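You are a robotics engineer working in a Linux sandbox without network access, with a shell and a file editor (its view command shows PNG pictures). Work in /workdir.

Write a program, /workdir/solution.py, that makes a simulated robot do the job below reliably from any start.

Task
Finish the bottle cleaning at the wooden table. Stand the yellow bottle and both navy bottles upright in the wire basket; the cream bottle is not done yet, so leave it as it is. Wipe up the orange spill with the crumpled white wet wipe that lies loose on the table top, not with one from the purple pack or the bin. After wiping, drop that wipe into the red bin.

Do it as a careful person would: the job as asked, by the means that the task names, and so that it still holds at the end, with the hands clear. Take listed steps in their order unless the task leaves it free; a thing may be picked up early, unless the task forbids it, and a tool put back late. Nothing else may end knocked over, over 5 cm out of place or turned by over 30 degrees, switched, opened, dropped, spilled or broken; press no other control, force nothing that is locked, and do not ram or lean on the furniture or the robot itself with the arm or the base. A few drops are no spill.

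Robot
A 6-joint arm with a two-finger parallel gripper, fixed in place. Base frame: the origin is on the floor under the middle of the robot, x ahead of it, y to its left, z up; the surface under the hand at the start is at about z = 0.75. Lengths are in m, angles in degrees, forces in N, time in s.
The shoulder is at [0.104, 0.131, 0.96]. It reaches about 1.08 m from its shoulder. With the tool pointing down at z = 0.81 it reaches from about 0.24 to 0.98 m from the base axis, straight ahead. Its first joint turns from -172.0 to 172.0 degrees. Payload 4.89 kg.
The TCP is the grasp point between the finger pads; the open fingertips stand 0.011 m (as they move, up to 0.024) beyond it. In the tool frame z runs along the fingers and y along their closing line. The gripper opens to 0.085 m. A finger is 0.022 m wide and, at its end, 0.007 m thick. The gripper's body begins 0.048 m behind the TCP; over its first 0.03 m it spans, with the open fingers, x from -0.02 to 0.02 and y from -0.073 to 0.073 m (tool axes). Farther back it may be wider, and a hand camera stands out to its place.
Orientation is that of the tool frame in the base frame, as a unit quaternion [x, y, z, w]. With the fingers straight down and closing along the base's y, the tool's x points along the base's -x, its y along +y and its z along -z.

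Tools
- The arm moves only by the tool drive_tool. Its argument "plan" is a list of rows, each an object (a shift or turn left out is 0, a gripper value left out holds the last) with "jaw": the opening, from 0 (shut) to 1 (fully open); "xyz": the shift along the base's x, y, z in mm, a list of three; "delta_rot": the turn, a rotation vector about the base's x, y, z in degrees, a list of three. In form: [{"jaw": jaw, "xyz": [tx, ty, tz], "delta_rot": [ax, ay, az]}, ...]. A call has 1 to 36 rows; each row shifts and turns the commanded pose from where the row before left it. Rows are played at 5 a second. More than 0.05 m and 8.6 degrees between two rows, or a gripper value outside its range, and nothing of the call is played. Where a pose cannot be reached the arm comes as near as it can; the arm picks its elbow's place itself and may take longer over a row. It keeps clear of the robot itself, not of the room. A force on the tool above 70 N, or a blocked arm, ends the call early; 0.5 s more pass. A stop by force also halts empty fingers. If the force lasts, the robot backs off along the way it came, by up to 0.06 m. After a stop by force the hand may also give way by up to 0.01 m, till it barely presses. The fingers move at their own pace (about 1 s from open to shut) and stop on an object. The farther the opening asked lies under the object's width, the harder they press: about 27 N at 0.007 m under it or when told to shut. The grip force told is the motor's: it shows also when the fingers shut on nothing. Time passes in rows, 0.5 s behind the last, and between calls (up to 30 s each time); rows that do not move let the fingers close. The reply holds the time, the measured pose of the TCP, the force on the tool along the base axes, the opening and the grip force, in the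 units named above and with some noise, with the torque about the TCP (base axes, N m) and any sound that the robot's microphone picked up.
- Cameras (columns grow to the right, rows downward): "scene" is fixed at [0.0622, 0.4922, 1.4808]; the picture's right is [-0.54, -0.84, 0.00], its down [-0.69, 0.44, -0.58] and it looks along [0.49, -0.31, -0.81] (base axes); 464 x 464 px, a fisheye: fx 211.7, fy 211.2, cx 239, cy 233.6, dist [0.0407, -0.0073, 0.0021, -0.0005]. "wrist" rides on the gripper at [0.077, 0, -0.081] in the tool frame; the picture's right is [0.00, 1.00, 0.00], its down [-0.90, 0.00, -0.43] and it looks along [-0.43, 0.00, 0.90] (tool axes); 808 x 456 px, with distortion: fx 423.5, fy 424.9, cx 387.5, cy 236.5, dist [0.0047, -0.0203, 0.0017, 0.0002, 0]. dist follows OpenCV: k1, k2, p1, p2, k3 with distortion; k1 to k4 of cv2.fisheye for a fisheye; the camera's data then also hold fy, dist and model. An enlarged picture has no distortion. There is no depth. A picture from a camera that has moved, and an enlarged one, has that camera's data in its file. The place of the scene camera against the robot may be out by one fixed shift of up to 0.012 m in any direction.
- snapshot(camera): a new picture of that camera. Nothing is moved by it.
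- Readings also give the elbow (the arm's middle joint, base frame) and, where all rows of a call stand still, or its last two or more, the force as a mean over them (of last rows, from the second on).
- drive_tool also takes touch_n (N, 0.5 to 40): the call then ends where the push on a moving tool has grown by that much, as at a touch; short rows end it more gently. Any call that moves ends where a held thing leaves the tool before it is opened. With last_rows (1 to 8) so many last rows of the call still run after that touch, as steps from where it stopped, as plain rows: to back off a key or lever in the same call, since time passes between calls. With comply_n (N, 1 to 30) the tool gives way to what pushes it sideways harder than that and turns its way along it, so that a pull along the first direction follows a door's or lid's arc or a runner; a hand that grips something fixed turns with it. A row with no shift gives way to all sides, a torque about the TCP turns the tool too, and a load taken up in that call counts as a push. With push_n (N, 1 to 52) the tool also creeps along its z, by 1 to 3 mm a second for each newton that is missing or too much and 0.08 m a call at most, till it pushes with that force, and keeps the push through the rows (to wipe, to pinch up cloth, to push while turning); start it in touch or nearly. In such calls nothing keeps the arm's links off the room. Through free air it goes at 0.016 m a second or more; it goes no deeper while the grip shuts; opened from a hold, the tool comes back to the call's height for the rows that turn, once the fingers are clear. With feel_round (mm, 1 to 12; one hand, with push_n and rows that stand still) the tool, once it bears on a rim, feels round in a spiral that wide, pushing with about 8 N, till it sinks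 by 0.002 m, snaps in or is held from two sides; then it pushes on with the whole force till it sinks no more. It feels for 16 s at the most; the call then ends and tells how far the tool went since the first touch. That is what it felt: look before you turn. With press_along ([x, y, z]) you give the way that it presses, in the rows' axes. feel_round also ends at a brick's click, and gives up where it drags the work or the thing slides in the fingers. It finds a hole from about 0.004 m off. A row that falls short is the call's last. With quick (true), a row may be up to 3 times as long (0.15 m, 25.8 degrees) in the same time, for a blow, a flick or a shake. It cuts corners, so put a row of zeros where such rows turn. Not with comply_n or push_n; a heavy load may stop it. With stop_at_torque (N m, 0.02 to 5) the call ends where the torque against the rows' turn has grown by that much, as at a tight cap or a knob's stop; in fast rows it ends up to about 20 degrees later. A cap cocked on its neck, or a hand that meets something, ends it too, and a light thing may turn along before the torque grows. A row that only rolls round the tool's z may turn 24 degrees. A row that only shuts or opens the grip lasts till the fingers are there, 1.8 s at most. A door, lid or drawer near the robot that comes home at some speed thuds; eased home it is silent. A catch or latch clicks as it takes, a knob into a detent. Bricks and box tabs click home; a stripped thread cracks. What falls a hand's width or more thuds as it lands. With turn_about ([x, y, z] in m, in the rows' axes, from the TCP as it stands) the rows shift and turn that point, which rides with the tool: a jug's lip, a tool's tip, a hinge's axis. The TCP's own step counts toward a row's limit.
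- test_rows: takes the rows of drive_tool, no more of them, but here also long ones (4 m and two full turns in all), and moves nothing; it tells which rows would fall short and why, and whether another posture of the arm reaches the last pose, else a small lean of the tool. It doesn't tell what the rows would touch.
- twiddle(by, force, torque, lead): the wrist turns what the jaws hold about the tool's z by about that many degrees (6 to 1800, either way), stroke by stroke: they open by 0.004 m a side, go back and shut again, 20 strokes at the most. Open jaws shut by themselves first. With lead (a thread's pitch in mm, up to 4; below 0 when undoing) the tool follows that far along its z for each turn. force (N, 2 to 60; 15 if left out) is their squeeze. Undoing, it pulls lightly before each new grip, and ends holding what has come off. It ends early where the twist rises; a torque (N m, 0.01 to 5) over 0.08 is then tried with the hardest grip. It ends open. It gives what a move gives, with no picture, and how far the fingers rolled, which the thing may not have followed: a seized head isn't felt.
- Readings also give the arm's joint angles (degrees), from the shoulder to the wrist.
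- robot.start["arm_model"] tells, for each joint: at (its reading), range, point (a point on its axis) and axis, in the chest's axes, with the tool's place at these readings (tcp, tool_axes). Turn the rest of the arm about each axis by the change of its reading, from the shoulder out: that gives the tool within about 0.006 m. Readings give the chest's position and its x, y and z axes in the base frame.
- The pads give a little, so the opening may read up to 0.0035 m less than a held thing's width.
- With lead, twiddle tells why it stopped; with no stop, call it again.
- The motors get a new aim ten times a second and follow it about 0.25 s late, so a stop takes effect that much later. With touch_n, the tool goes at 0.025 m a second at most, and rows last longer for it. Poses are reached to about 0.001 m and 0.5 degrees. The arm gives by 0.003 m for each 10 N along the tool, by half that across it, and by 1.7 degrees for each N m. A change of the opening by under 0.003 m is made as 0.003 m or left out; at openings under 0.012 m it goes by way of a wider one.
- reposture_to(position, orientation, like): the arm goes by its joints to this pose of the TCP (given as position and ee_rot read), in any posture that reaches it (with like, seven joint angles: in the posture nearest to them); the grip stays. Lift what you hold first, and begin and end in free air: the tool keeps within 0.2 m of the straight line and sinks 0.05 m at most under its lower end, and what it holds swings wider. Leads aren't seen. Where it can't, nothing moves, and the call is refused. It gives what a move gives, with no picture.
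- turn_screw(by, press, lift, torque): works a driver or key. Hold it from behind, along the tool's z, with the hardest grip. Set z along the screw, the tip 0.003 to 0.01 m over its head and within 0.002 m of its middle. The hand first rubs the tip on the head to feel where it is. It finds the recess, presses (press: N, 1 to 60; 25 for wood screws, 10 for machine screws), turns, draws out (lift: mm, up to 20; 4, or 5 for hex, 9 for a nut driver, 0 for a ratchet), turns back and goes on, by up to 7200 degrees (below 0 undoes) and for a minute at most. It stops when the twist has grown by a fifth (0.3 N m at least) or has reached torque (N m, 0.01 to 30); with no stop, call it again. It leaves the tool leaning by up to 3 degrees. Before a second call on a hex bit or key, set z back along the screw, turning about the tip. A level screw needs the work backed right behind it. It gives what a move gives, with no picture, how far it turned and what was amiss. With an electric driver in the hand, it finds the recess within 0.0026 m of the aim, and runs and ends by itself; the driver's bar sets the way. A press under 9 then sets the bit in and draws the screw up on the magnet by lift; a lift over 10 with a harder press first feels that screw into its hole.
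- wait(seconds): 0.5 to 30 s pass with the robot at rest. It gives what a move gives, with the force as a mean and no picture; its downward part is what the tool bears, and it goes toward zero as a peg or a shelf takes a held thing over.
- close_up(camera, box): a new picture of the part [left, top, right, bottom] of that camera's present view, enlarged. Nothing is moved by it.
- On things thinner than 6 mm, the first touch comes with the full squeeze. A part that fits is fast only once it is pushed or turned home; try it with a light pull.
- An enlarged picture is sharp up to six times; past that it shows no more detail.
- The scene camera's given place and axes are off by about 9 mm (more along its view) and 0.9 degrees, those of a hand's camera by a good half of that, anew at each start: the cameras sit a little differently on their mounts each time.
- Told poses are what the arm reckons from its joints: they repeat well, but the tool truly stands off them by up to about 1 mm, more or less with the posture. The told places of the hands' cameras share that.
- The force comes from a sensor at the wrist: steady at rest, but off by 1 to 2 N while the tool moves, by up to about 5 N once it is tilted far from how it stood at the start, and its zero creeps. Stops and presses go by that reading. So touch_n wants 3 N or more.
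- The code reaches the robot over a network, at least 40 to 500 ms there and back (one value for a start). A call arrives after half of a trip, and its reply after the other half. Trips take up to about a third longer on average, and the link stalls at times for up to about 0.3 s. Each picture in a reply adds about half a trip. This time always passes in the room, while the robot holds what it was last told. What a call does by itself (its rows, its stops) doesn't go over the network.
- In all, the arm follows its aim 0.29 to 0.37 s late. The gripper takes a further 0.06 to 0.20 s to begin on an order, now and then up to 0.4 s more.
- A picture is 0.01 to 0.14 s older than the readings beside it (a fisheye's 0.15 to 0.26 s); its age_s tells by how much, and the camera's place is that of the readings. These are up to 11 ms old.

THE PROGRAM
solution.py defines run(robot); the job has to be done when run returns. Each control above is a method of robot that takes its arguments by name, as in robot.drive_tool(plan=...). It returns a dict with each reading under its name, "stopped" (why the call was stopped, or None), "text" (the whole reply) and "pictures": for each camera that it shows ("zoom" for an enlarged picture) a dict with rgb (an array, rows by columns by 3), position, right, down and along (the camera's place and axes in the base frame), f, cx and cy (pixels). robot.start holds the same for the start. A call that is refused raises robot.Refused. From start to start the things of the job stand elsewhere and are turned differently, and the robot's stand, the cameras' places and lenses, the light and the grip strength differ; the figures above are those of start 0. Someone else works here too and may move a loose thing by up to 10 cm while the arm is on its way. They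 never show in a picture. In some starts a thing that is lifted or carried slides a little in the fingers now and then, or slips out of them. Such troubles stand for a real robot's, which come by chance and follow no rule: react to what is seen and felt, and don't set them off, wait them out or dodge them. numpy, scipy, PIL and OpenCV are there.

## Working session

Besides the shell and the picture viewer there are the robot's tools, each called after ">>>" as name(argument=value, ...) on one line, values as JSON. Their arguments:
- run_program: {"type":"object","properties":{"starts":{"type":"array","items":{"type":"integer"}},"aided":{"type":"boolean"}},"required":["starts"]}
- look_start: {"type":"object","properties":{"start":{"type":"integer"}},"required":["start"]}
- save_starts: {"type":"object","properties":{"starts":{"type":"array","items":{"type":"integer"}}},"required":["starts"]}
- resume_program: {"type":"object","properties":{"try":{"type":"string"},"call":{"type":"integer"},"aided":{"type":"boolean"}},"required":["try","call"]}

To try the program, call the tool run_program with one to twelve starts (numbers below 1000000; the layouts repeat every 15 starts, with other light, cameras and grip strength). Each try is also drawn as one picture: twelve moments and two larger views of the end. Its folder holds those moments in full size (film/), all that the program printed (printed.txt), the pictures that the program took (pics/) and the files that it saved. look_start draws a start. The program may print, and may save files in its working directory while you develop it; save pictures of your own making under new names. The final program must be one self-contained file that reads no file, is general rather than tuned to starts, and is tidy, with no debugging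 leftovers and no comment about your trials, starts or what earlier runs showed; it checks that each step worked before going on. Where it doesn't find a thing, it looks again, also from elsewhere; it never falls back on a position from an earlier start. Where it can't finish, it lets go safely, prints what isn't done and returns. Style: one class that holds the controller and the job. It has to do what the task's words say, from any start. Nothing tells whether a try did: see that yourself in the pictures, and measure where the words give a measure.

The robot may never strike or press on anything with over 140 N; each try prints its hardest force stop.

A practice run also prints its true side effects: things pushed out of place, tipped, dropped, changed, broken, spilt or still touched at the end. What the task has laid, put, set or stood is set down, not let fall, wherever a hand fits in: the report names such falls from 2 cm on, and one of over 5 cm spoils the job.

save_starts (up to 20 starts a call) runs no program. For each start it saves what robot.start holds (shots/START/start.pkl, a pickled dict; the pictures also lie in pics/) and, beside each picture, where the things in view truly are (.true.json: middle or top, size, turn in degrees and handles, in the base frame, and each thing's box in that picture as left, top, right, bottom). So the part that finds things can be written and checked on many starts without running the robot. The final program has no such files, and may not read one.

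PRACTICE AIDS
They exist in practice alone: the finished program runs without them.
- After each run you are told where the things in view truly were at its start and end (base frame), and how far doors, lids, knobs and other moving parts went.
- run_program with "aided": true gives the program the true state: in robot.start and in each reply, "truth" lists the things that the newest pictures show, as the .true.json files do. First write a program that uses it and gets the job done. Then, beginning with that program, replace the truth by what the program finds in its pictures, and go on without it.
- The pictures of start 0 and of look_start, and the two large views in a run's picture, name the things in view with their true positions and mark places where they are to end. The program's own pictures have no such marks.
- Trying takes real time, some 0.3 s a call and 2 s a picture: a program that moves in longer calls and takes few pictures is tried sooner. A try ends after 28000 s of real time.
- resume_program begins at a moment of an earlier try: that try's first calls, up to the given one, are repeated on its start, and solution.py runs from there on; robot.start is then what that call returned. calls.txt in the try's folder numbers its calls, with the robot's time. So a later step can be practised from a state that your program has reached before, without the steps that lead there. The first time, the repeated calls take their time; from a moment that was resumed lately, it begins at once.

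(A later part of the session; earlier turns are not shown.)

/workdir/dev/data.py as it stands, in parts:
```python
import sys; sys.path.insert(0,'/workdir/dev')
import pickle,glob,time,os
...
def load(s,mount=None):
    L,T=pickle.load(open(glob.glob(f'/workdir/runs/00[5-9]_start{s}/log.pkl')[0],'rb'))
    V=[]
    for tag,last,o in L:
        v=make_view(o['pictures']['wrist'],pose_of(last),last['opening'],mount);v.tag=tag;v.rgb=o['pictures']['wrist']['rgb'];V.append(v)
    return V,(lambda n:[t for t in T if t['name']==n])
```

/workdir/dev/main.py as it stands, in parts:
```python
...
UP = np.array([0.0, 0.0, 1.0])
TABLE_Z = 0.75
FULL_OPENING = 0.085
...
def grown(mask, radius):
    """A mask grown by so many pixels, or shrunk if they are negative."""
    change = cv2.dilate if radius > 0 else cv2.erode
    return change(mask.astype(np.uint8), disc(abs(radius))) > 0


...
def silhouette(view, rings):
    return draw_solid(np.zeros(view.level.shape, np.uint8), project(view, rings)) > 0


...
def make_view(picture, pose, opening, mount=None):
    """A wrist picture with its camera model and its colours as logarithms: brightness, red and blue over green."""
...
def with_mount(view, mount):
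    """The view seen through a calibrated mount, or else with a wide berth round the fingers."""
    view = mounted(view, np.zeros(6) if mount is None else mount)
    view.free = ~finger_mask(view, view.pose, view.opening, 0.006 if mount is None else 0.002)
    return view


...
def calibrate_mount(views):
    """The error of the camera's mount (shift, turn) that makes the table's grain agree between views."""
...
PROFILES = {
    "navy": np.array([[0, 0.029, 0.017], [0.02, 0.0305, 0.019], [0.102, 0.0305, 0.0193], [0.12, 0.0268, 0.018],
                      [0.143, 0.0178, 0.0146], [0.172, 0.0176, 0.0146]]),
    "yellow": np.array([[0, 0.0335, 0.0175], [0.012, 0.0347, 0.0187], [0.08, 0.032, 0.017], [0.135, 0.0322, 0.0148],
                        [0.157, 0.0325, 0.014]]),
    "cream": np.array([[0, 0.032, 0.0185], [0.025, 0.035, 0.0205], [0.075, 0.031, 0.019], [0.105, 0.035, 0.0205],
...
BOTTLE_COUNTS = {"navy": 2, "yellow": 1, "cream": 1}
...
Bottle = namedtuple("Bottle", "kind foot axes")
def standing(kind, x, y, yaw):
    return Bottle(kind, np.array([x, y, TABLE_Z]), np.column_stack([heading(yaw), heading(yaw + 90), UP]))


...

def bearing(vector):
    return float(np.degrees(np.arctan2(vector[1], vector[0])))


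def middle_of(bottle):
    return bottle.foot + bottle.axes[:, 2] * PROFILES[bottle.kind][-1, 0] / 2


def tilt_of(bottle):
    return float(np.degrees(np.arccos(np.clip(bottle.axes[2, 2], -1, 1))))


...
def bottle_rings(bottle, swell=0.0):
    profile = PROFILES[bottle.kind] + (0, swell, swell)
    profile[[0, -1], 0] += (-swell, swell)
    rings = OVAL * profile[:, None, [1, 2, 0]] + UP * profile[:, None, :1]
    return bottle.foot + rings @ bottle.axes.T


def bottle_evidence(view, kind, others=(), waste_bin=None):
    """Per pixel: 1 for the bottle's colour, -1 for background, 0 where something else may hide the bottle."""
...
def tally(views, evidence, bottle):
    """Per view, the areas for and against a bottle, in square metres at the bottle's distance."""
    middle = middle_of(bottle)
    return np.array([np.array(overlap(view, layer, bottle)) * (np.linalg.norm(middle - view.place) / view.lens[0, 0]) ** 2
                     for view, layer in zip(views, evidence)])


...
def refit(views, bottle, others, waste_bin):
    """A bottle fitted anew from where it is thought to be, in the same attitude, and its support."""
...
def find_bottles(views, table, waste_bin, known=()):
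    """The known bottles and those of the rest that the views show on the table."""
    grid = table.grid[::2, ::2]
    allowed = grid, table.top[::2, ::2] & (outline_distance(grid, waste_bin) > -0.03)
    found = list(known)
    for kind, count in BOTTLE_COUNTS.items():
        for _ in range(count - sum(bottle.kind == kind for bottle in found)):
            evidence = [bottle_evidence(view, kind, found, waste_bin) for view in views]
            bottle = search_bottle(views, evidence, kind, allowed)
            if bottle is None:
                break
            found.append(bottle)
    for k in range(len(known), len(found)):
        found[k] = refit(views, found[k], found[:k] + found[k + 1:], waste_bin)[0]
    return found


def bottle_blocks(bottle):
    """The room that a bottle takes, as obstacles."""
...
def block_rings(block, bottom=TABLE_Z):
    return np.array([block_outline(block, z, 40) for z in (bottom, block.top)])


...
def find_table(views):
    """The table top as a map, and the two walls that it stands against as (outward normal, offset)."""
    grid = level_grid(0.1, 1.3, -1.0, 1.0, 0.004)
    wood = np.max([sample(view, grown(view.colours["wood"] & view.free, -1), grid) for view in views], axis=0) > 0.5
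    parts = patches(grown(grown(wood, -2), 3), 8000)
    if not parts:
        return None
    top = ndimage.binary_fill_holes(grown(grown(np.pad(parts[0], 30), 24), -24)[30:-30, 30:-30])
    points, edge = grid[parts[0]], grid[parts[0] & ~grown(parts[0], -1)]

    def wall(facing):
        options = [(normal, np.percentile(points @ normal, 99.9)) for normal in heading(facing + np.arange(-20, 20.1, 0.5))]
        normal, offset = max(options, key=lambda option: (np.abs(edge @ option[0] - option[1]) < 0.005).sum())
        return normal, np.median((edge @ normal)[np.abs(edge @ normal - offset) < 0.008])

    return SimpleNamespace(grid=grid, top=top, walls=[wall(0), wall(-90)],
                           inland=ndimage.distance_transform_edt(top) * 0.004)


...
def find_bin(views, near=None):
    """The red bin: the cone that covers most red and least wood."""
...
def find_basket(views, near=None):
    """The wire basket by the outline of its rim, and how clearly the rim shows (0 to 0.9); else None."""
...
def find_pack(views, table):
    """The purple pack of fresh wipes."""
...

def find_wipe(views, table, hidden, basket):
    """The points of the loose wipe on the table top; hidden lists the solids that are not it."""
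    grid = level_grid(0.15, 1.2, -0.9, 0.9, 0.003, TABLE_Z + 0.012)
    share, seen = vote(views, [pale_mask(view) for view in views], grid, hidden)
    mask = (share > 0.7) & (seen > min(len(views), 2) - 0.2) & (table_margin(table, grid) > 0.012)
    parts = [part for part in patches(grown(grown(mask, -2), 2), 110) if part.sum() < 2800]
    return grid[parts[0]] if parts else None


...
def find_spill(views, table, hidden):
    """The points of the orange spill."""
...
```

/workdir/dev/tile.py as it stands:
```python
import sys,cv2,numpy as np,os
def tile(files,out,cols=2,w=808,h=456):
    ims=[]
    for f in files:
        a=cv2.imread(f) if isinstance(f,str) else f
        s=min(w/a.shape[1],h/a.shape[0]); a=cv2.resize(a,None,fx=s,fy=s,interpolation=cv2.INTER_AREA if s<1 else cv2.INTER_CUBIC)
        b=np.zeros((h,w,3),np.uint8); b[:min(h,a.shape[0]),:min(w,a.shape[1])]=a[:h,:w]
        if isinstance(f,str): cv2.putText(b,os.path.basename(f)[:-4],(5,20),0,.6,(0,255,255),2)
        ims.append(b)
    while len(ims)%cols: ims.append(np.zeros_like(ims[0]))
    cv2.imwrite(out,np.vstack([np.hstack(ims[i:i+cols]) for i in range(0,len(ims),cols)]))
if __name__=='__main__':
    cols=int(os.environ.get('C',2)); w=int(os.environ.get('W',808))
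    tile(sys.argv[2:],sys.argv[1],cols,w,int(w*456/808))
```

```bash
cd /workdir; cat > src/b_geo.py <<'E'

# ---------------------------------------------------------------- the arm and the room round it

SHOULDER = np.array([0.06, 0.0, 0.96])
UPPER_ARM, FOREARM, SIDE_STEP, WRIST_LINK, HAND_LENGTH = 0.425, 0.392, 0.134, 0.1, 0.242
JOINT_LOW = np.array([-150, -45, 14, -55, 22, -168])
JOINT_HIGH = np.array([150, 105, 145, 260, 158, 168])

# An obstacle on the table: a rounded rectangle up to a height, narrower toward its foot by the flare, solid or hollow.
Block = namedtuple("Block", "x y yaw half_x half_y corner top flare hollow")


def heading(angle):
    """The level unit vector at an angle from the base's x."""
    radians = np.radians(angle)
    return np.stack([np.cos(radians), np.sin(radians), np.zeros_like(radians)], -1)


def bearing(vector):
    return float(np.degrees(np.arctan2(vector[1], vector[0])))


def wrap(angle, period=360.0):
    return (angle + period / 2) % period - period / 2


def tool_axes(pose):
    """The tool's axes at one pose or many, as columns."""
    pose = np.asarray(pose, float)
    ahead, side = heading(pose[..., 3]), heading(pose[..., 3] + 90)
    lean = np.radians(pose[..., 4:5])
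    z = ahead * np.sin(lean) - UP * np.cos(lean)
    return np.stack([np.cross(side, z), side, z], -1)


def shifted(pose, shift):
    """One pose or many, shifted in the base frame."""
    pose = np.array(pose, float)
    pose[..., :3] += shift
    return pose


def solve_arm(poses):
    """The joint angles at poses, and the centres and radii of spheres that cover the arm there."""
    axes = tool_axes(poses)
    wrist = poses[:, :3] - HAND_LENGTH * axes[..., 2] - SHOULDER
    out = np.sqrt(np.maximum(wrist[:, 0] ** 2 + wrist[:, 1] ** 2 - SIDE_STEP ** 2, 1e-6))
    q1 = np.degrees(np.arctan2(wrist[:, 1], wrist[:, 0]) - np.arctan2(SIDE_STEP, out))
    ahead, side = heading(q1), heading(q1 + 90)
    link = np.cross(axes[..., 2], side)
    link /= np.linalg.norm(link, axis=1, keepdims=True) + 1e-9
    link_out = (link * ahead).sum(1)
    r, h = out - WRIST_LINK * link_out, wrist[:, 2] - WRIST_LINK * link[:, 2]
    q3 = np.arccos(np.clip((r * r + h * h - UPPER_ARM ** 2 - FOREARM ** 2) / (2 * UPPER_ARM * FOREARM), -1, 1))
    q2 = np.arctan2(r, h) - np.arctan2(FOREARM * np.sin(q3), UPPER_ARM + FOREARM * np.cos(q3))
    q4 = q2 + q3 + np.arctan2(link[:, 2], link_out)
    q5 = np.arccos((side * axes[..., 2]).sum(1))
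    q6 = np.arctan2((axes[..., 1] * link).sum(1), -(axes[..., 0] * link).sum(1))
    joints = np.column_stack([q1, np.degrees(np.column_stack([q2, q3, q4, q5, q6]))])
    elbow = SHOULDER + UPPER_ARM * (ahead * np.sin(q2)[:, None] + UP * np.cos(q2)[:, None])
    wrist = wrist + SHOULDER
    knee = wrist - WRIST_LINK * link
    fore_end = knee - SIDE_STEP * side
    chain = [(SHOULDER + 0.138 * side, elbow + 0.138 * side, 8, 0.062), (elbow, fore_end, 9, 0.055),
             (fore_end - 0.01 * side, knee + 0.02 * side, 4, 0.05), (knee - 0.02 * link, wrist, 4, 0.048)]
    centres = [a[:, None] + (b - a)[:, None] * np.linspace(0, 1, n)[:, None] for a, b, n, _ in chain]
    return joints, np.concatenate(centres, 1), np.concatenate([[radius] * n for _, _, n, radius in chain])


def unwound(poses):
    """The poses with each heading taken in the turn that the last joint can reach."""
    poses = np.array(poses, float).reshape(-1, 5)
    joints = solve_arm(poses)[0]
    reachable = joints[:, 0] - joints[:, 5]
    poses[:, 3] = reachable + wrap(poses[:, 3] - reachable)
    return poses


def tip_length(opening):
    """How far the fingertips stand beyond the TCP."""
    return np.interp(opening, [0, 0.02, 0.043, 0.068, 0.085], [0.024, 0.0238, 0.022, 0.0165, 0.011])


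def hand_spheres(opening):
    """Spheres (x, y, z, radius) in the tool frame that cover the gripper and its camera."""
    tip, half = tip_length(opening), opening / 2
    balls = [(0, 0, z, 0.041) for z in np.arange(-0.11, -0.28, -0.025)]
    balls += [(0.084, 0, -0.1, 0.024), (0.058, 0, -0.117, 0.012), (-0.04, 0, -0.094, 0.022), (-0.04, 0, -0.114, 0.022)]
    for s in (-1, 1):
        balls += [(x, s * (half + 0.006), tip - z, 0.007) for x in (-0.006, 0.006) for z in (0.005, 0.016, 0.027)]
        balls += [(0, s * (half + 0.017), tip - 0.05, 0.019), (0, s * (0.52 * half + 0.037), tip - 0.07, 0.02),
                  (0, s * (0.2 * half + 0.046), tip - 0.095, 0.02), (0, s * 0.018, -0.074, 0.026)]
    return np.array(balls)


def outline_distance(points, block):
    """How far points lie outside a block's outline, seen from above."""
    rel = points[..., :2] - (block.x, block.y)
    c, s = np.cos(np.radians(block.yaw)), np.sin(np.radians(block.yaw))
    u = np.abs(rel[..., 0] * c + rel[..., 1] * s) - block.half_x + block.corner
    v = np.abs(rel[..., 1] * c - rel[..., 0] * s) - block.half_y + block.corner
    return np.hypot(np.maximum(u, 0), np.maximum(v, 0)) + np.minimum(np.maximum(u, v), 0) - block.corner


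def block_distance(points, block):
    above = points[..., 2] - block.top
    aside = outline_distance(points, block) + block.flare * np.maximum(-above, 0)
    if block.hollow:
        aside = np.abs(aside) - 0.004
    return np.hypot(np.maximum(aside, 0), np.maximum(above, 0)) + np.minimum(np.maximum(aside, above), 0)


def clearance(poses, hand, blocks, walls, floor):
    """Per pose, the least gap of the robot to blocks and walls and of the hand to a floor; -1 where out of reach."""
    joints, arm, radii = solve_arm(poses)
    balls = poses[:, None, :3] + hand[:, :3] @ tool_axes(poses).transpose(0, 2, 1)
    points = np.concatenate([balls, arm], 1)
    room = np.min([offset - points @ normal for normal, offset in walls] +
                  [block_distance(points, block) for block in blocks], axis=0, initial=1.0)
    gaps = np.minimum((room - np.r_[hand[:, 3], radii]).min(-1), (balls[..., 2] - hand[:, 3]).min(1) - floor)
    to_upper_arm = np.linalg.norm(balls[:, :10, None] - arm[:, None, :8], axis=-1).min((1, 2))
    to_column = np.linalg.norm(balls[..., :2] - SHOULDER[:2], axis=-1).min(1)
    reached = ((joints > JOINT_LOW) & (joints < JOINT_HIGH)).all(1) & (to_upper_arm > 0.14) & (to_column > 0.16)
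    return np.where(reached, gaps, -1.0)

E
python3 - <<'E'
import re
p='/workdir/src/d_bottles.py';s=open(p).read()
s=s.replace('''def bearing(vector):
    return float(np.degrees(np.arctan2(vector[1], vector[0])))


''','')
s=s.replace("table.top[::2, ::2] & (outline_distance(grid, waste_bin) > -0.03)","grown(table.top, 5)[::2, ::2] & (outline_distance(grid, waste_bin) > -0.03)")
open(p,'w').write(s)
p='/workdir/src/e_things.py';s=open(p).read()
s=s.replace('''    top = ndimage.binary_fill_holes(grown(grown(np.pad(parts[0], 30), 24), -24)[30:-30, 30:-30])
''','')
s=s.replace('''    return SimpleNamespace(grid=grid, top=top, walls=[wall(0), wall(-90)],
                           inland=ndimage.distance_transform_edt(top) * 0.004)
''','''    walls = [wall(0), wall(-90)]
    top = grown(grown(np.pad(parts[0], 30), 24), -24)[30:-30, 30:-30]
    top = np.logical_or.accumulate(top[:, ::-1], axis=1)[:, ::-1]
    for normal, offset in walls:
        top &= grid @ normal < offset
    corner = np.linalg.solve([walls[0][0], walls[1][0], UP], [walls[0][1], walls[1][1], TABLE_Z])
    return SimpleNamespace(grid=grid, top=top, walls=walls, corner=corner,
                           inland=ndimage.distance_transform_edt(top) * 0.004)
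''')
s=s.replace("def find_wipe(views, table, hidden, basket):","def find_wipe(views, table, hidden):")
open(p,'w').write(s)
p='/workdir/src/b_geo.py';s=open(p).read()
s=s.replace('''    room = np.min([offset - points @ normal for normal, offset in walls] +
                  [block_distance(points, block) for block in blocks], axis=0, initial=1.0)
''','''    room = np.ones(points.shape[:2])
    for normal, offset in walls:
        room = np.minimum(room, offset - points @ normal)
    for block in blocks:
        room = np.minimum(room, block_distance(points, block))
''')
open(p,'w').write(s)
E
cat > src/f_plan.py <<'E'
# ---------------------------------------------------------------- planning

CAMERA = np.array([0.077, 0.0, -0.081])
SIGHT = np.array([-0.334, 0.0, 0.943])
GRIP_HEIGHTS = {"navy": 0.162, "yellow": 0.137}

# Closing directions on a standing bottle, from its wide way, and their costs. A lid's tab and hinge lie the thin way.
CLOSINGS = {
    "navy": [(skew, 0.014 * (abs(skew) / 60) ** 3) for skew in range(-90, 90, 10)],
    "yellow": [(90 + skew, 0.0004 * abs(skew)) for skew in range(-24, 25, 6)] + [(0, 0.014)],
}


def eased(start, goal, step=0.04, turn=7.5):
    """The rows of a straight move that starts and ends slowly."""
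    way = goal - start
    count = int(max(np.linalg.norm(way[:3]) / step, np.hypot(way[3], way[4]) / turn)) + 4
    speeds = np.minimum(np.minimum(np.arange(1, count + 1), np.arange(count, 0, -1)), 3)
    return start + way * (np.cumsum(speeds) / speeds.sum())[:, None]


def steady(start, goal, step):
    """The rows of a straight move at an even pace."""
    return np.linspace(start, goal, int(np.linalg.norm(goal[:3] - start[:3]) / step) + 2)[1:]


def leg_gaps(gaps, starts, ends, count=6):
    """The least gap along each of several straight legs."""
    return gaps(np.linspace(starts, ends, count).reshape(-1, 5)).reshape(count, -1).min(0)


def route_cost(gaps, route):
    """The length of a route, with a heavy toll where it passes close to things; infinite where it is blocked."""
    ways = np.diff(route, axis=0)
    lengths = np.maximum(np.linalg.norm(ways[:, :3], axis=1), np.hypot(ways[:, 3], ways[:, 4]) * 0.004)
    gap = gaps(np.vstack([np.linspace(a, b, int(length / 0.015) + 2) for a, b, length in zip(route, route[1:], lengths)]))
    if gap.min() < min(0.005, gap[0] - 0.002, gap[-1] - 0.002) or gap[1:].min() == -1:
        return np.inf
    return lengths.sum() + 0.08 * len(lengths) + 8 * np.maximum(0.035 - gap, 0).sum()


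def plan_route(gaps, start, goal, keep_lean):
    """The poses of the cheapest clear route to a goal, tried straight, over the top and by detours; else None."""
    def raised(pose, z, inward):
        return shifted(pose, UP * max(z - pose[2], 0) - heading(bearing(pose[:3] - SHOULDER)) * inward)

    routes = [[start, goal]]
    for z, inward in product(max(start[2], goal[2]) + np.array([0.01, 0.05, 0.12, 0.2]), (0.0, 0.07)):
        first, last = raised(start, z, inward), raised(goal, z, 0)
        routes += [[start, first, goal], [start, last, goal], [start, first, last, goal],
                   [start, raised(start, start[2] + 0.06, inward), last, goal]]
    costs = [route_cost(gaps, np.array(route)) for route in routes[:1]]
    if costs[0] > 1.2 * route_cost(lambda poses: np.ones(len(poses)), np.array(routes[0])):
        costs += [route_cost(gaps, np.array(route)) for route in routes[1:]]
    chance = np.random.default_rng(0)
    while len(routes) < 400 and min(costs) > len(routes) / 14:
        via = start + (goal - start) * chance.uniform(0, 1, 5)
        via[:3] = chance.uniform((0.35, -0.4, 1.05), (0.8, 0.3, 1.35))
        via[4] *= 1 if keep_lean else chance.uniform(0, 1)
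        turned = np.r_[via[:3], goal[3], via[4]]
        middle = [via] if chance.random() < 0.6 else [np.r_[via[:3], start[3], via[4]], turned]
        first = raised(start, start[2] + chance.uniform(0, 0.2), chance.uniform(0, 0.1))
        last = raised(goal, goal[2] + chance.uniform(0, 0.15), chance.uniform(0, 0.05))
        routes.append([start] + [first] * (chance.random() < 0.6) + middle + [last] * (chance.random() < 0.6) + [goal])
        costs.append(route_cost(gaps, np.array(routes[-1])))
    return routes[int(np.argmin(costs))][1:] if np.isfinite(min(costs)) else None


def viewpoints(target, distance, sight, leans):
    """Poses that look at a target, and how far each is from the wanted distance and line of sight."""
    turn, lean, stretch = np.array(list(product(range(-180, 180, 15), leans, (1, 1.15, 1.35, 1.6, 2)))).T
    poses = np.column_stack([np.zeros((len(turn), 3)), turn, lean])
    axes = tool_axes(poses)
    poses[:, :3] = target - axes @ SIGHT * (distance * stretch)[:, None] - axes @ CAMERA
    return unwound(poses), 2 * np.arccos(np.clip(axes @ SIGHT @ sight, -1, 1)) + 1.5 * (stretch - 1)


def sight_line(toward, slant):
    """The direction toward a bearing, slanted from straight down."""
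    return tool_axes([0, 0, 0, toward, slant])[:, 2]


def gripped(bottle, pose):
    """A bottle in the frame of the tool."""
    axes = tool_axes(pose)
    return Bottle(bottle.kind, (bottle.foot - pose[:3]) @ axes, axes.T @ bottle.axes)


def carried(held, pose):
    """A bottle that is given in the frame of the tool, in the base frame."""
    axes = tool_axes(pose)
    return Bottle(held.kind, pose[:3] + axes @ held.foot, axes @ held.axes)


def bottle_spheres(bottle):
    profile = PROFILES[bottle.kind]
    heights = np.linspace(0.012, profile[-1, 0] - 0.012, 7)
    wide, thin = (np.interp(heights, profile[:, 0], profile[:, k]) for k in (1, 2))
    centres = [np.column_stack([side * (wide - thin), 0 * heights, heights]) for side in (-1, 1)]
    return np.column_stack([bottle.foot + np.vstack(centres) @ bottle.axes.T, np.tile(thin + 0.002, 2)])


def backed_off(poses, rise=0.06):
    """Poses drawn back along the fingers until they are higher by so much."""
    fingers = tool_axes(poses)[..., 2]
    return shifted(poses, fingers * rise / fingers[..., 2:])


def grasp_options(bottle):
    """Ways to grip a bottle, each with its pose, the width between the pads and a cost."""
    profile, axis = PROFILES[bottle.kind], bottle.axes[:, 2]
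    if tilt_of(bottle) < 12:
        ways = [(GRIP_HEIGHTS[bottle.kind], bearing(bottle.axes[:, 0]) + skew + side, lean, cost + 0.00015 * abs(lean))
                for (skew, cost), side, lean in product(CLOSINGS[bottle.kind], (-90, 90), range(-50, 51, 10))]
    else:
        ways = [(height, bearing(-axis) + 90 - 90 * side, side * lean, 0.0002 * abs(tilt_of(bottle) / 2 - lean))
                for height, side, lean in product((0.1, 0.125, 0.075), (-1, 1), range(-30, 56, 5))]
    options = []
    for height, turn, lean, cost in ways:
        section = [np.interp(height, profile[:, 0], profile[:, k]) for k in (1, 2)]
        axes = tool_axes([0, 0, 0, turn, lean])
        width = 2 * np.linalg.norm(section * (axes[:, 1] @ bottle.axes[:, :2]))
        place = bottle.foot + axis * height - axes[:, 2] * (tip_length(width) - 0.019)
        lowest = place[2] + axes[2, 2] * tip_length(width) - abs(axes[2, 0]) * 0.011
        place[2] += max(TABLE_Z + 0.009 - lowest, 0)
        options.append(SimpleNamespace(pose=np.r_[place, turn, lean], width=width, cost=cost))
    for option, pose in zip(options, unwound([option.pose for option in options])):
        option.pose = pose
    return options


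def upright_lean(held):
    """The lean of the hand at which a held bottle is upright."""
    return float(np.degrees(np.arctan2(-held.axes[0, 2], -held.axes[2, 2])))


def resting_poses(held, lean, spots):
    """For every spot and heading, the pose at which a held bottle rests with its middle over the spot."""
    poses = []
    for turn in range(-180, 180, 15):
        bottle = carried(held, np.array([0, 0, 0, turn, lean]))
        base = np.r_[middle_of(bottle)[:2], bottle_rings(bottle)[..., 2].min()]
        poses += [np.r_[spot - base, turn, lean] for spot in spots]
    return unwound(poses)


def basket_spots(basket):
    """Places on the basket's floor, and how much each is in the way of further bottles."""
    along, across = np.array(list(product((-0.08, -0.055, -0.025, 0, 0.025, 0.055, 0.08), (-0.04, -0.02, 0, 0.02, 0.04)))).T
    spots = (basket.x, basket.y, TABLE_Z + 0.005) + along[:, None] * heading(basket.yaw) + across[:, None] * heading(basket.yaw + 90)
    return spots, 0.1 * (0.09 - np.hypot(along, across))

E
cat > src/g_job.py <<'E'
# ---------------------------------------------------------------- the job

OVERVIEW_POSES = np.array([[0.42, -0.15, 1.36, 0, -25], [0.5, 0.1, 1.36, 50, -12], [0.5, -0.12, 1.36, -55, -5],
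                           [0.68, -0.02, 1.26, 0, 0]])
ABOVE_BOTTLES = TABLE_Z + 0.18
NO_FLOOR = 0.0


class BottleCleaning:
    """Drives the arm through the job. A step that goes wrong raises RuntimeError and is tried again."""

    def __init__(self, robot):
        self.robot = robot
        self.pose = np.zeros(5)
        self.read(robot.start)
        self.mount = self.table = self.basket = self.bin = self.pack = self.wipe = self.spill = None
        self.bottles = []
        self.held = None
        self.surveyed = False

    # ---- moving

    def read(self, reply):
        """Take the tool's state from a reply, and tell why the call stopped."""
        self.axes = Rotation.from_quat(reply["ee_rot"]).as_matrix()
        turn = self.pose[3] + wrap(bearing(self.axes[:, 1]) - 90 - self.pose[3])
        lean = np.degrees(np.arctan2(self.axes[:, 2] @ heading(turn), -self.axes[2, 2]))
        self.pose = np.r_[reply["position"], turn, lean]
        self.opening = reply["opening"]
        return reply.get("stopped")

    def play(self, poses, **options):
        """Drive through poses, one for each row, and tell why the arm stopped early."""
        for first in range(0, len(poses), 36):
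            part = poses[first:first + 36]
            shifts = np.diff(np.vstack([self.pose[:3], part[:, :3]]), axis=0) * 1000
            frames = Rotation.from_matrix(np.concatenate([[self.axes], tool_axes(part)]))
            turns = (frames[1:] * frames[:-1].inv()).as_rotvec(degrees=True)
            plan = [{"xyz": shift.tolist(), "delta_rot": turn.tolist()} for shift, turn in zip(shifts, turns)]
            reply = self.robot.drive_tool(plan=plan, **options)
            self.pose[3] = part[-1, 3] if reply["stopped"] is None else part[len(part) // 2, 3]
            stopped = self.read(reply)
            if stopped:
                return stopped
        return None

    def move(self, goal, step=0.04):
        """Go straight to a pose through free air."""
        if len(eased(self.pose, goal, step)) > 36:
            self.move((self.pose + goal) / 2, step)
        stopped = self.play(eased(self.pose, goal, step))
        if stopped or np.linalg.norm(self.pose[:3] - goal[:3]) > 0.012:
            raise RuntimeError(f"a move ended early ({stopped})")

    def feel(self, goal, step, force=4.0):
        """Go straight toward a pose until something is touched, and tell whether it was."""
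        stopped = self.play(steady(self.pose, goal, step), touch_n=force)
        if stopped and "force" not in stopped:
            raise RuntimeError(f"a move ended early ({stopped})")
        return stopped is not None

    def set_jaws(self, opening):
        jaw = float(np.clip(opening / FULL_OPENING, 0, 1))
        self.read(self.robot.drive_tool(plan=[{"jaw": jaw}, {}, {}]))

    def gaps(self, floor, opening=None, held=None, without=None):
        """The clearance at poses as a function: of the hand as it is, or else with this opening and this bottle."""
        held = held or self.held
        hand = hand_spheres(self.opening if opening is None else opening)
        if held is not None:
            hand = np.vstack([hand, bottle_spheres(held)])
        blocks = [block for block in (self.basket, self.bin, self.pack) if block is not None]
        blocks += [block for bottle in self.bottles if bottle is not without for block in bottle_blocks(bottle)]
        walls = self.table.walls if self.table else []
        return lambda poses: clearance(poses, hand, blocks, walls, floor)

    def travel(self, goal, floor=None):
        """Go to a pose by a clear route; an empty hand stays above the height of the bottles."""
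        if floor is None:
            floor = ABOVE_BOTTLES if self.held is None else TABLE_Z
        route = plan_route(self.gaps(floor), self.pose, goal, self.held is not None)
        if route is None:
            raise RuntimeError("there is no clear route")
        for pose in route:
            self.move(pose)

    def rise(self):
        """Draw the hand up from among the things, the clearest way."""
        lack = -self.gaps(ABOVE_BOTTLES)(self.pose[None])[0]
        hand = hand_spheres(self.opening) if self.held is None else bottle_spheres(self.held)
        lack = ABOVE_BOTTLES + 0.02 - (self.pose[2] + hand[:, :3] @ self.axes[2] - hand[:, 3]).min()
        if lack > 0.01:
            inward = heading(bearing(SHOULDER - self.pose[:3]))
            goals = np.array([backed_off(self.pose, lack)] +
                             [shifted(self.pose, lack * (UP + slope * inward)) for slope in (0, 0.25, 0.6)])
            starts = self.pose + (goals - self.pose) * 0.15
            self.move(goals[np.minimum(leg_gaps(self.gaps(NO_FLOOR), starts, goals), 0.02).argmax()], 0.02)

    # ---- looking

    def take_view(self):
        view = make_view(self.robot.snapshot(camera="wrist")["pictures"]["wrist"], self.pose, self.opening, self.mount)
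        return view

    def look_from(self, pose, floor=None):
        self.travel(pose, floor)
        return self.take_view()

    def look_at(self, target, distance, sight, leans=range(-40, 41, 10)):
        """A view of a target from about this distance and along about this line of sight."""
        poses, costs = viewpoints(target, distance, sight, leans)
        costs += np.abs(poses[:, 3] - self.pose[3]) / 400
        gaps = self.gaps(ABOVE_BOTTLES)(poses)
        costs[gaps < 0.025] = np.inf
        if not np.isfinite(costs.min()):
            raise RuntimeError("there is no place to look from")
        return self.look_from(poses[costs.argmin()])

    def solids(self):
        """The outlines of the things that hide the table."""
        blocks = [block_rings(block) for block in (self.bin, self.pack) if block is not None]
        return blocks + [bottle_rings(bottle, 0.005) for bottle in self.bottles]

    def find_room(self):
        """Calibrate the camera and find the table, from an overview; the views are returned."""
        views = [self.look_from(pose) for pose in OVERVIEW_POSES]
        self.mount = calibrate_mount(views) if self.mount is None else self.mount
        views = [with_mount(view, self.mount) for view in views]
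        self.table = self.table or find_table(views)
        if self.table is None:
            raise RuntimeError("the table is not in view")
        return views

    def survey(self):
        """Find all things anew, looking from further places while any is missing."""
        views = self.find_room()
        ahead, left = self.table.walls[0][0], -self.table.walls[1][0]
        looks = [(0.14, 0.3, -25, 35), (0.14, 0.62, 20, 35), (0.2, 0.45, -50, 20), (0.2, 0.75, -20, 20),
                 (0.6, 0.25, -60, 15), (0.6, 0.65, 60, 15), (0.12, 0.2, 0, 30), (0.6, 0.95, 80, 20)]
        self.bin = find_bin(views) or self.bin
        for count, (back, aside, toward, slant) in enumerate(looks):
            target = self.table.corner - ahead * back + left * aside + UP * 0.06
            views.append(self.look_at(target, 0.5, sight_line(toward, slant)))
            if count % 2 and self.find_things(views):
                break
        self.surveyed = True

    def find_things(self, views):
        """Find the things in the views, and tell whether all are there."""
        self.bin = find_bin(views) or self.bin
        self.basket = (find_basket(views) or (None,))[0]
        self.pack = find_pack(views, self.table) or self.pack
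        self.bottles = find_bottles(views, self.table, self.bin)
        self.wipe = find_wipe(views, self.table, self.solids())
        if self.spill is None:
            self.spill = find_spill(views, self.table, self.solids())
        things = (self.bin, self.basket, self.wipe, self.spill)
        return len(self.bottles) == sum(BOTTLE_COUNTS.values()) and all(thing is not None for thing in things)

    def others(self, bottle):
        return [other for other in self.bottles if other is not bottle]

    def check_bottles(self, view):
        """Make sure that the bottles in a view are where they were."""
        for bottle in self.bottles:
            pro, contra = tally([view], [bottle_evidence(view, bottle.kind, self.others(bottle), self.bin)], bottle)[0]
            if contra > 0.0012 and pro < contra:
                raise RuntimeError(f"a {bottle.kind} bottle is not where it was")

    def measure(self, bottle, views):
        """Fit a bottle anew to close views."""
        self.check_bottles(views[-1])
        better, share = refit(views, bottle, self.others(bottle), self.bin)
        if share < 0.8:
            raise RuntimeError(f"the views of a {bottle.kind} bottle disagree")
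        self.bottles = self.others(bottle) + [better]
        return better

    # ---- the bottles

    def in_basket(self, bottle):
        return self.basket is not None and outline_distance(middle_of(bottle), self.basket) < -0.02

    def loose_bottles(self):
        return [bottle for bottle in self.bottles
                if bottle.kind != "cream" and not (self.in_basket(bottle) and tilt_of(bottle) < 8)]

    def grasps(self, bottle):
        """The grasps of a bottle that the hand has room for, best first."""
        options = grasp_options(bottle)
        for option in options:
            option.opening = min(np.ceil((option.width + 0.03) / 0.01) * 0.01, FULL_OPENING)
        for opening in {option.opening for option in options}:
            group = [option for option in options if option.opening == opening]
            poses = np.array([option.pose for option in group])
            gaps = self.gaps(NO_FLOOR, opening, without=bottle)
            rise = 0.06 if tilt_of(bottle) < 12 else 0.12
            room = np.minimum(leg_gaps(gaps, poses, backed_off(poses, rise), 5), gaps(shifted(poses, UP * 0.03)))
            stretch = np.maximum(35 - solve_arm(poses)[0][:, 2], 0)
            for option, gap, strain in zip(group, room, stretch):
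                option.gap, option.rise = gap, rise
                option.cost += 0.0003 * strain - min(gap, 0.025)
        return sorted((option for option in options if option.gap > 0.004), key=lambda option: option.cost)

    def placement(self, held, width, lean, spots, costs, without=None):
        """The best pose to set a held bottle down on one of the spots, and its cost; else None."""
        poses = resting_poses(held, lean, spots)
        costs = np.tile(costs, len(poses) // len(spots)) + 0.00002 * np.abs(poses[:, 3] - self.pose[3])
        gaps = self.gaps(NO_FLOOR, min(width + 0.022, FULL_OPENING), held, without)
        room = gaps(poses)
        best = np.argsort(costs - np.minimum(room, 0.025))[:40]
        room = np.minimum(leg_gaps(gaps, poses[best], shifted(poses[best], UP * 0.2), 9), room[best])
        leaving = self.gaps(NO_FLOOR, min(width + 0.022, FULL_OPENING), None, without)
        costs = np.where(room > 0.006, costs[best] - np.minimum(room, 0.025), np.inf)
        return (poses[best[costs.argmin()]], costs.min()) if np.isfinite(costs.min()) else None

    def choose_grasp(self, bottle):
        """The best grasp from which the bottle can be stood in the basket."""
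        rated, tried = [], set()
        for grasp in self.grasps(bottle):
            held = gripped(bottle, grasp.pose)
            lean = upright_lean(held)
            if round(lean) in tried or abs(lean) > 56:
                continue
            tried.add(round(lean))
            place = self.placement(held, grasp.width, lean, *basket_spots(self.basket), without=bottle)
            if place is not None:
                rated.append((grasp.cost + place[1], grasp))
            if len(rated) == 3:
                break
        if not rated:
            raise RuntimeError(f"the hand has no room at a {bottle.kind} bottle")
        return min(rated, key=lambda entry: entry[0])[1]

    def pick_bottle(self, bottle):
        middle = middle_of(bottle)
        toward = bearing(middle - SHOULDER)
        views = []
        for side in sorted((-35, 35), key=lambda side: abs(toward + side - self.pose[3])):
            views.append(self.look_at(middle, 0.3, sight_line(toward + side, 35)))
            self.check_bottles(views[-1])
        bottle = self.measure(bottle, views)
        grasp = self.choose_grasp(bottle)
        self.set_jaws(grasp.opening)
        self.travel(backed_off(grasp.pose, grasp.rise + 0.04), TABLE_Z)
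        self.move(backed_off(grasp.pose, grasp.rise))
        views.append(self.take_view())
        bottle = self.measure(bottle, views)
        grasp = min(grasp_options(bottle), key=lambda option: np.abs((option.pose - grasp.pose) * (1, 1, 1, 0.01, 0.01)).sum())
        self.move(backed_off(grasp.pose, 0.04))
        if self.feel(grasp.pose, 0.005):
            raise RuntimeError("the hand met something on its way to a bottle")
        self.move(grasp.pose)
        self.set_jaws(0)
        if abs(self.opening - grasp.width) > 0.012:
            self.set_jaws(FULL_OPENING)
            raise RuntimeError("the jaws did not close on the bottle")
        self.held, self.bottles = gripped(bottle, self.pose), self.others(bottle)
        self.move(shifted(self.pose, UP * 0.03), 0.015)

    def stand_in_basket(self):
        held, width = self.held, self.opening
        place = self.placement(held, width, upright_lean(held), *basket_spots(self.basket))
        if place is None:
            raise RuntimeError("there is no room in the basket")
        pose = place[0]
        self.travel(shifted(pose, UP * 0.2))
        self.take_view()
        if self.feel(shifted(pose, UP * 0.025), 0.005) or not self.feel(shifted(pose, -UP * 0.012), 0.0015):
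            raise RuntimeError("the bottle did not come down on the floor")
        self.set_jaws(width + 0.022)
        bottle = carried(held, self.pose)
        bottle = standing(bottle.kind, *middle_of(bottle)[:2], bearing(bottle.axes[:, 0]))
        self.held = None
        self.move(backed_off(self.pose), 0.015)
        self.bottles.append(bottle)
        self.check_bottles(self.take_view())

    def stow_bottles(self):
        while self.loose_bottles():
            bottle = min(self.loose_bottles(), key=lambda bottle: min([grasp.cost for grasp in self.grasps(bottle)], default=1))
            self.pick_bottle(bottle)
            self.stand_in_basket()
            self.rise()

    def run(self):
        for attempt in range(4):
            try:
                self.survey()
                self.stow_bottles()
                break
            except RuntimeError as trouble:
                print("Trouble:", trouble)
                if self.held is not None:
                    self.take_view()
                    return
                self.rise()
        self.look_at(np.array([self.basket.x, self.basket.y, 0.85]), 0.45, sight_line(0, 0))


def run(robot):
    BottleCleaning(robot).run()
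E
cat > dev/tail.py <<'E'


# ---- debugging only
import pickle as _pickle, time as _time, sys as _sys, traceback as _tb
_plain_run = run
np.set_printoptions(precision=3, suppress=True, linewidth=170)
class _Rec:
    def __init__(s, r):
        s._r = r; s.start = r.start; s.Refused = r.Refused; s.log = [('start', {}, r.start)]; s.t = 0
    def __getattr__(s, name):
        def call(**kw):
            try:
                o = getattr(s._r, name)(**kw)
            except s.Refused as e:
                s.log.append((name, kw, e)); raise
            s.log.append((name, kw, o)); s.t = o.get('t', s.t)
            if o.get('stopped') or o.get('sound'): _note('call', len(s.log) - 1, 't', s.t, o.get('stopped'), o.get('sound'), o.get('position'), o.get('force'))
            return o
        return call
_lines = []
def _note(*a): _lines.append(' '.join(str(x) for x in a))
def _b(b): return '%s %s yaw%.0f tilt%.0f' % (b.kind, middle_of(b), bearing(b.axes[:, 0]), tilt_of(b))
def _wrap(name, after):
    f = getattr(BottleCleaning, name, None)
    if f is None: return
    def g(self, *a, **k):
        r = f(self, *a, **k)
        m = after(self, a, r)
        if m is not None: _note('[%d %.0fs]' % (len(self.robot.log) - 1, self.robot.t), name, m)
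        return r
    setattr(BottleCleaning, name, g)
_wrap('find_things', lambda s, a, r: (r, len(a[0]), [_b(b) for b in s.bottles], s.basket and np.round(s.basket[:3], 3), s.bin and np.round(s.bin[:2], 3), None if s.wipe is None else s.wipe.mean(0), None if s.spill is None else s.spill.mean(0)))
_wrap('measure', lambda s, a, r: _b(r))
_wrap('choose_grasp', lambda s, a, r: r)
_wrap('pick_bottle', lambda s, a, r: (s.pose, s.opening))
_wrap('stand_in_basket', lambda s, a, r: (s.pose, _b(s.bottles[-1])))
_print = print
def print(*a):
    _note('PRINT', *a); _print(*a)
def run(robot):
    rec = _Rec(robot)
    try:
        _plain_run(rec)
    except Exception:
        _note(_tb.format_exc()); _print(_tb.format_exc()[-600:])
    finally:
        if not getattr(robot, 'replay', False):
            def slim(o):
                if not isinstance(o, dict): return str(o)
                o = dict(o)
                o['pictures'] = {k: {**p, 'rgb': cv2.imencode('.png', p['rgb'])[1]} for k, p in (o.get('pictures') or {}).items()}
                return o
            _pickle.dump([(n, k, slim(o)) for n, k, o in rec.log], open('log.pkl', 'wb'))
            open('notes.txt', 'w').write('\n'.join(_lines) + '\n')
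            _lines.clear()
E
cat > dev/build.sh <<'E'
#!/bin/sh
# build.sh: debug solution; build.sh final: clean solution
cd /workdir; cat src/[a-z]_*.py > dev/main.py
if [ "$1" = final ]; then cp dev/main.py solution.py; else cat dev/main.py dev/tail.py $1 > solution.py; fi
python3 -m pyflakes dev/main.py 2>/dev/null; python3 -c "import ast;ast.parse(open('/workdir/solution.py').read())"
E
sh dev/build.sh
```

```text
(no output)
```

>>> run_program(starts=[30], aided=true)

```text
start 30: the program ran to its end; ended at 19 s after 12 calls; force stops 0; side effects: none; picture: runs/006_start30/film.png
truly, at the start (base frame, m): yellow bottle middle [1.016, 0.233, 0.827], turned 52.0 degrees; basket top [0.388, -0.102, 0.755], turned -95.0 degrees; navy bottle middle [0.925, -0.002, 0.834], turned -139.0 degrees; navy bottle middle [0.992, -0.188, 0.834], turned -61.0 degrees; wet wipe middle [0.679, -0.036, 0.759], its own corners [[0.69, -0.017, 0.756], [0.725, 0.005, 0.753], [0.63, -0.083, 0.772], [0.638, -0.095, 0.75]], 27% lying open; red bin middle [0.399, 0.3, 0.871], turned 169.0 degrees
truly, at the end (base frame, m): yellow bottle middle [1.016, 0.233, 0.827], turned 52.0 degrees; basket top [0.388, -0.102, 0.755], turned -95.0 degrees; navy bottle middle [0.925, -0.002, 0.834], turned -139.0 degrees; navy bottle middle [0.992, -0.188, 0.834], turned -61.0 degrees; wet wipe middle [0.679, -0.036, 0.759], its own corners [[0.69, -0.017, 0.756], [0.725, 0.005, 0.753], [0.63, -0.083, 0.772], [0.638, -0.095, 0.75]], 27% lying open; red bin middle [0.399, 0.3, 0.871], turned 169.0 degrees; cream bottle lid middle [0.845, 0.152, 0.882], turned to -0.0 degrees (shut 0.0, open 150.0); navy bottle lid middle [0.925, -0.002, 0.922], turned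 to -0.0 degrees (shut 0.0, open 150.0); dried wipe wad middle [0.419, 0.242, 0.951], turned -69.0 degrees; cream bottle middle [0.845, 0.152, 0.813], turned -87.0 degrees; dried wipe wad middle [0.457, 0.321, 0.951], turned 80.0 degrees; stained wipe middle [0.389, 0.26, 0.981], its own corners [[0.373, 0.269, 0.976], [0.324, 0.297, 0.98], [0.439, 0.205, 0.992], [0.454, 0.239, 0.96]], 30% lying open; stained wipe middle [0.419, 0.34, 0.981], its own corners [[0.433, 0.33, 0.974], [0.484, 0.308, 0.977], [0.361, 0.392, 0.988], [0.347, 0.349, 0.972]], 31% lying open; dried wipe wad middle [0.412, 0.242, 0.908], turned -147.0 degrees; yellow bottle lid middle [1.016, 0.233, 0.907], turned to -0.0 degrees (shut 0.0, open 150.0); dried wipe wad middle [0.404, 0.245, 0.864], turned -107.0 degrees
truly, parts that move: navy bottle lid turns from 0 (shut) to 150 (open) degrees: -0 at the start, -0 to -0 on the way, -0 at the end; cream bottle lid turns from 0 (shut) to 150 (open) degrees: -0 at the start, -0 to -0 on the way, -0 at the end; navy bottle lid turns from 0 (shut) to 150 (open) degrees: -0 at the start, -0 to -0 on the way, -0 at the end; navy bottle lid turns from 0 (shut) to 150 (open) degrees: -0 at the start, -0 to -0 on the way, -0 at the end; yellow bottle lid turns from 0 (shut) to 150 (open) degrees: -0 at the start, -0 to -0 on the way, -0 at the end
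*a, **k)
  File "solution.py", line 997, in find_things
    self.bottles = find_bottles(views, self.table, self.bin)
                   ~~~~~~~~~~~~^^^^^^^^^^^^^^^^^^^^^^^^^^^^^
  File "solution.py", line 489, in find_bottles
    allowed = grid, grown(table.top, 5)[::2, ::2] & (outline_distance(grid, waste_bin) > -0.03)
                                                     ~~~~~~~~~~~~~~~~^^^^^^^^^^^^^^^^^
  File "solution.py", line 116, in outline_distance
    rel = points[..., :2] - (block.x, block.y)
                             ^^^^^^^
AttributeError: 'NoneType' object has no attribute 'x'
```

```bash
cd /workdir; cat > dev/rp.py <<'E'
"""replay helpers: log(run) -> list of (name, kwargs, reply); views(run, mount); Replay robot"""
import sys; sys.path.insert(0,'/workdir/dev')
import pickle,glob,time,os
from main import *
import main
from tile import tile
np.set_printoptions(precision=3,suppress=True,linewidth=170)
def rundir(run):
    return sorted(glob.glob(f'/workdir/runs/*{run}' if 'start' in str(run) else f'/workdir/runs/*_start{run}'))[-1]
def log(run):
    L=pickle.load(open(rundir(run)+'/log.pkl','rb'))
    for n,k,o in L:
        if isinstance(o,dict):
            for p in o['pictures'].values(): p['rgb']=cv2.imdecode(p['rgb'],1)
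    return L
def pose_of(r):
    a=Rotation.from_matrix(Rotation.from_quat(r['ee_rot']).as_matrix()@np.diag([-1.,1,-1])).as_euler('ZYX',degrees=True)
    return np.r_[r['position'],a[0],-a[1]]
def views(L,mount='auto'):
    V={};last=None
    for i,(n,k,o) in enumerate(L):
        if not isinstance(o,dict): continue
        if 'position' in o: last=o
        if i and 'wrist' in o['pictures']:
            v=make_view(o['pictures']['wrist'],pose_of(last),last['opening']);v.rgb=o['pictures']['wrist']['rgb'];v.truth=o.get('truth',[]);v.call=i;V[i]=v
    if isinstance(mount,str): mount=calibrate_mount(list(V.values())[:4])
    return {i:with_mount(v,mount) for i,v in V.items()}
def bgr(v,label=True):
    a=v.rgb[...,::-1].copy()
    if label: cv2.putText(a,str(v.call),(5,30),0,1,(0,255,255),2)
    return a
def outline(im,v,rings,colour=(0,255,0)):
    m=silhouette(v,rings).astype(np.uint8)
    cv2.drawContours(im,cv2.findContours(m,cv2.RETR_LIST,cv2.CHAIN_APPROX_NONE)[0],-1,colour,1);return im
class Replay:
    replay=True
    class Refused(Exception): pass
    def __init__(s,L): s.L=L;s.i=0;s.start=L[0][2]
    def __getattr__(s,name):
        def call(**kw):
            s.i+=1
            if s.i>=len(s.L) or s.L[s.i][0]!=name: raise EOFError(f'replay left the log at {s.i}')
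            return s.L[s.i][2]
        return call
if __name__=='__main__':
    L=log(sys.argv[1]);V=views(L,None);ids=[int(a) for a in sys.argv[2:]] or list(V)
    if len(ids)==2 and ids[1]<0: ids=[i for i in V if ids[0]<=i<=-ids[1]]
    c=2 if len(ids)<=4 else 3 if len(ids)<=9 else 4 if len(ids)<=20 else 6
    w=min(808,1800//c);tile([bgr(V[i]) for i in ids],'/workdir/dev/a.png',c,w,int(w*456/808));print(ids)
E
python3 dev/rp.py 30; cat runs/006_start30/notes.txt | head -5; python3 - <<'E'
import sys; sys.path.insert(0,'/workdir/dev')
from rp import *
L=log(30);V=list(views(L).values())
print([int(v.colours['red'].sum()) for v in V], find_bin(V[:4]),find_bin(V))
E
```

```text
Traceback (most recent call last):
  File "/workdir/dev/rp.py", line 46, in <module>
    L=log(sys.argv[1]);V=views(L,None);ids=[int(a) for a in sys.argv[2:]] or list(V)
  File "/workdir/dev/rp.py", line 11, in log
    L=pickle.load(open(rundir(run)+'/log.pkl','rb'))
                  ~~~~^^^^^^^^^^^^^^^^^^^^^^^^^^^^^
FileNotFoundError: [Errno 2] No such file or directory: '/workdir/runs/006_start30/log.pkl'
cat: runs/006_start30/notes.txt: No such file or directory
Traceback (most recent call last):
  File "<stdin>", line 3, in <module>
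  File "/workdir/dev/rp.py", line 11, in log
    L=pickle.load(open(rundir(run)+'/log.pkl','rb'))
                  ~~~~^^^^^^^^^^^^^^^^^^^^^^^^^^^^^
FileNotFoundError: [Errno 2] No such file or directory: '/workdir/runs/006_start30/log.pkl'
```

View /workdir/dev/a.png

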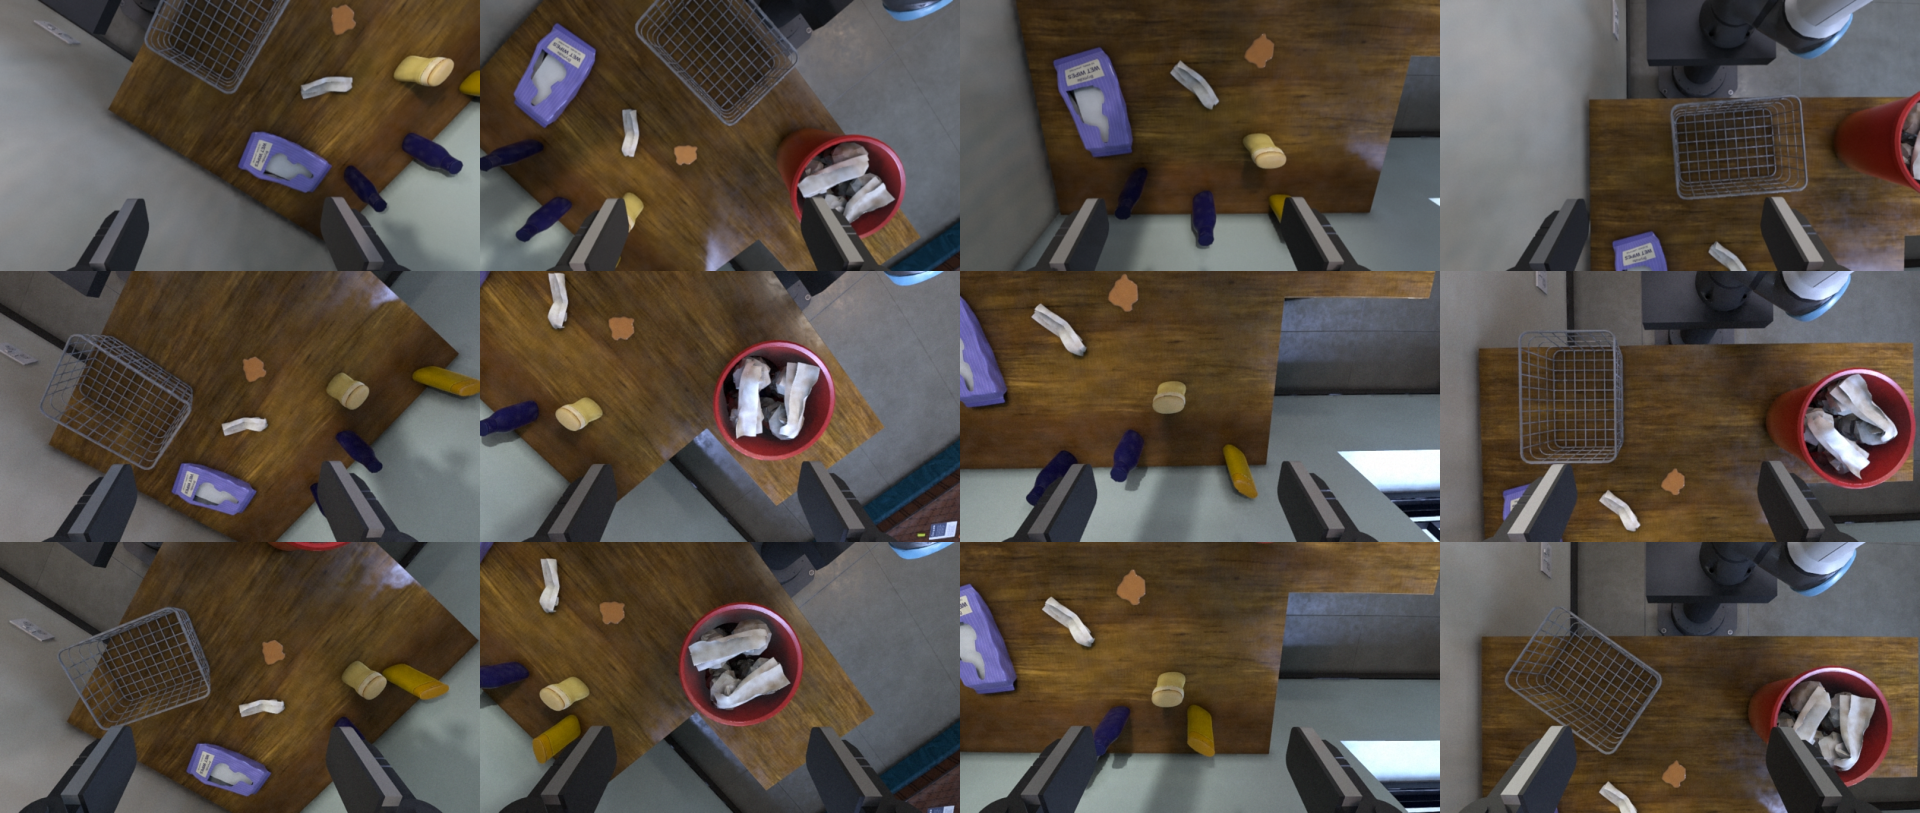

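```bash
cd /workdir; sed -i "s/if not getattr(robot, 'replay', False):/if type(robot).__name__ != 'Replay':/" dev/tail.py; C=3 W=600 python3 dev/tile.py dev/a.png $(ls runs/006_start30/pics/*wrist.png | tail -n +2)
```

```text
(no output)
```

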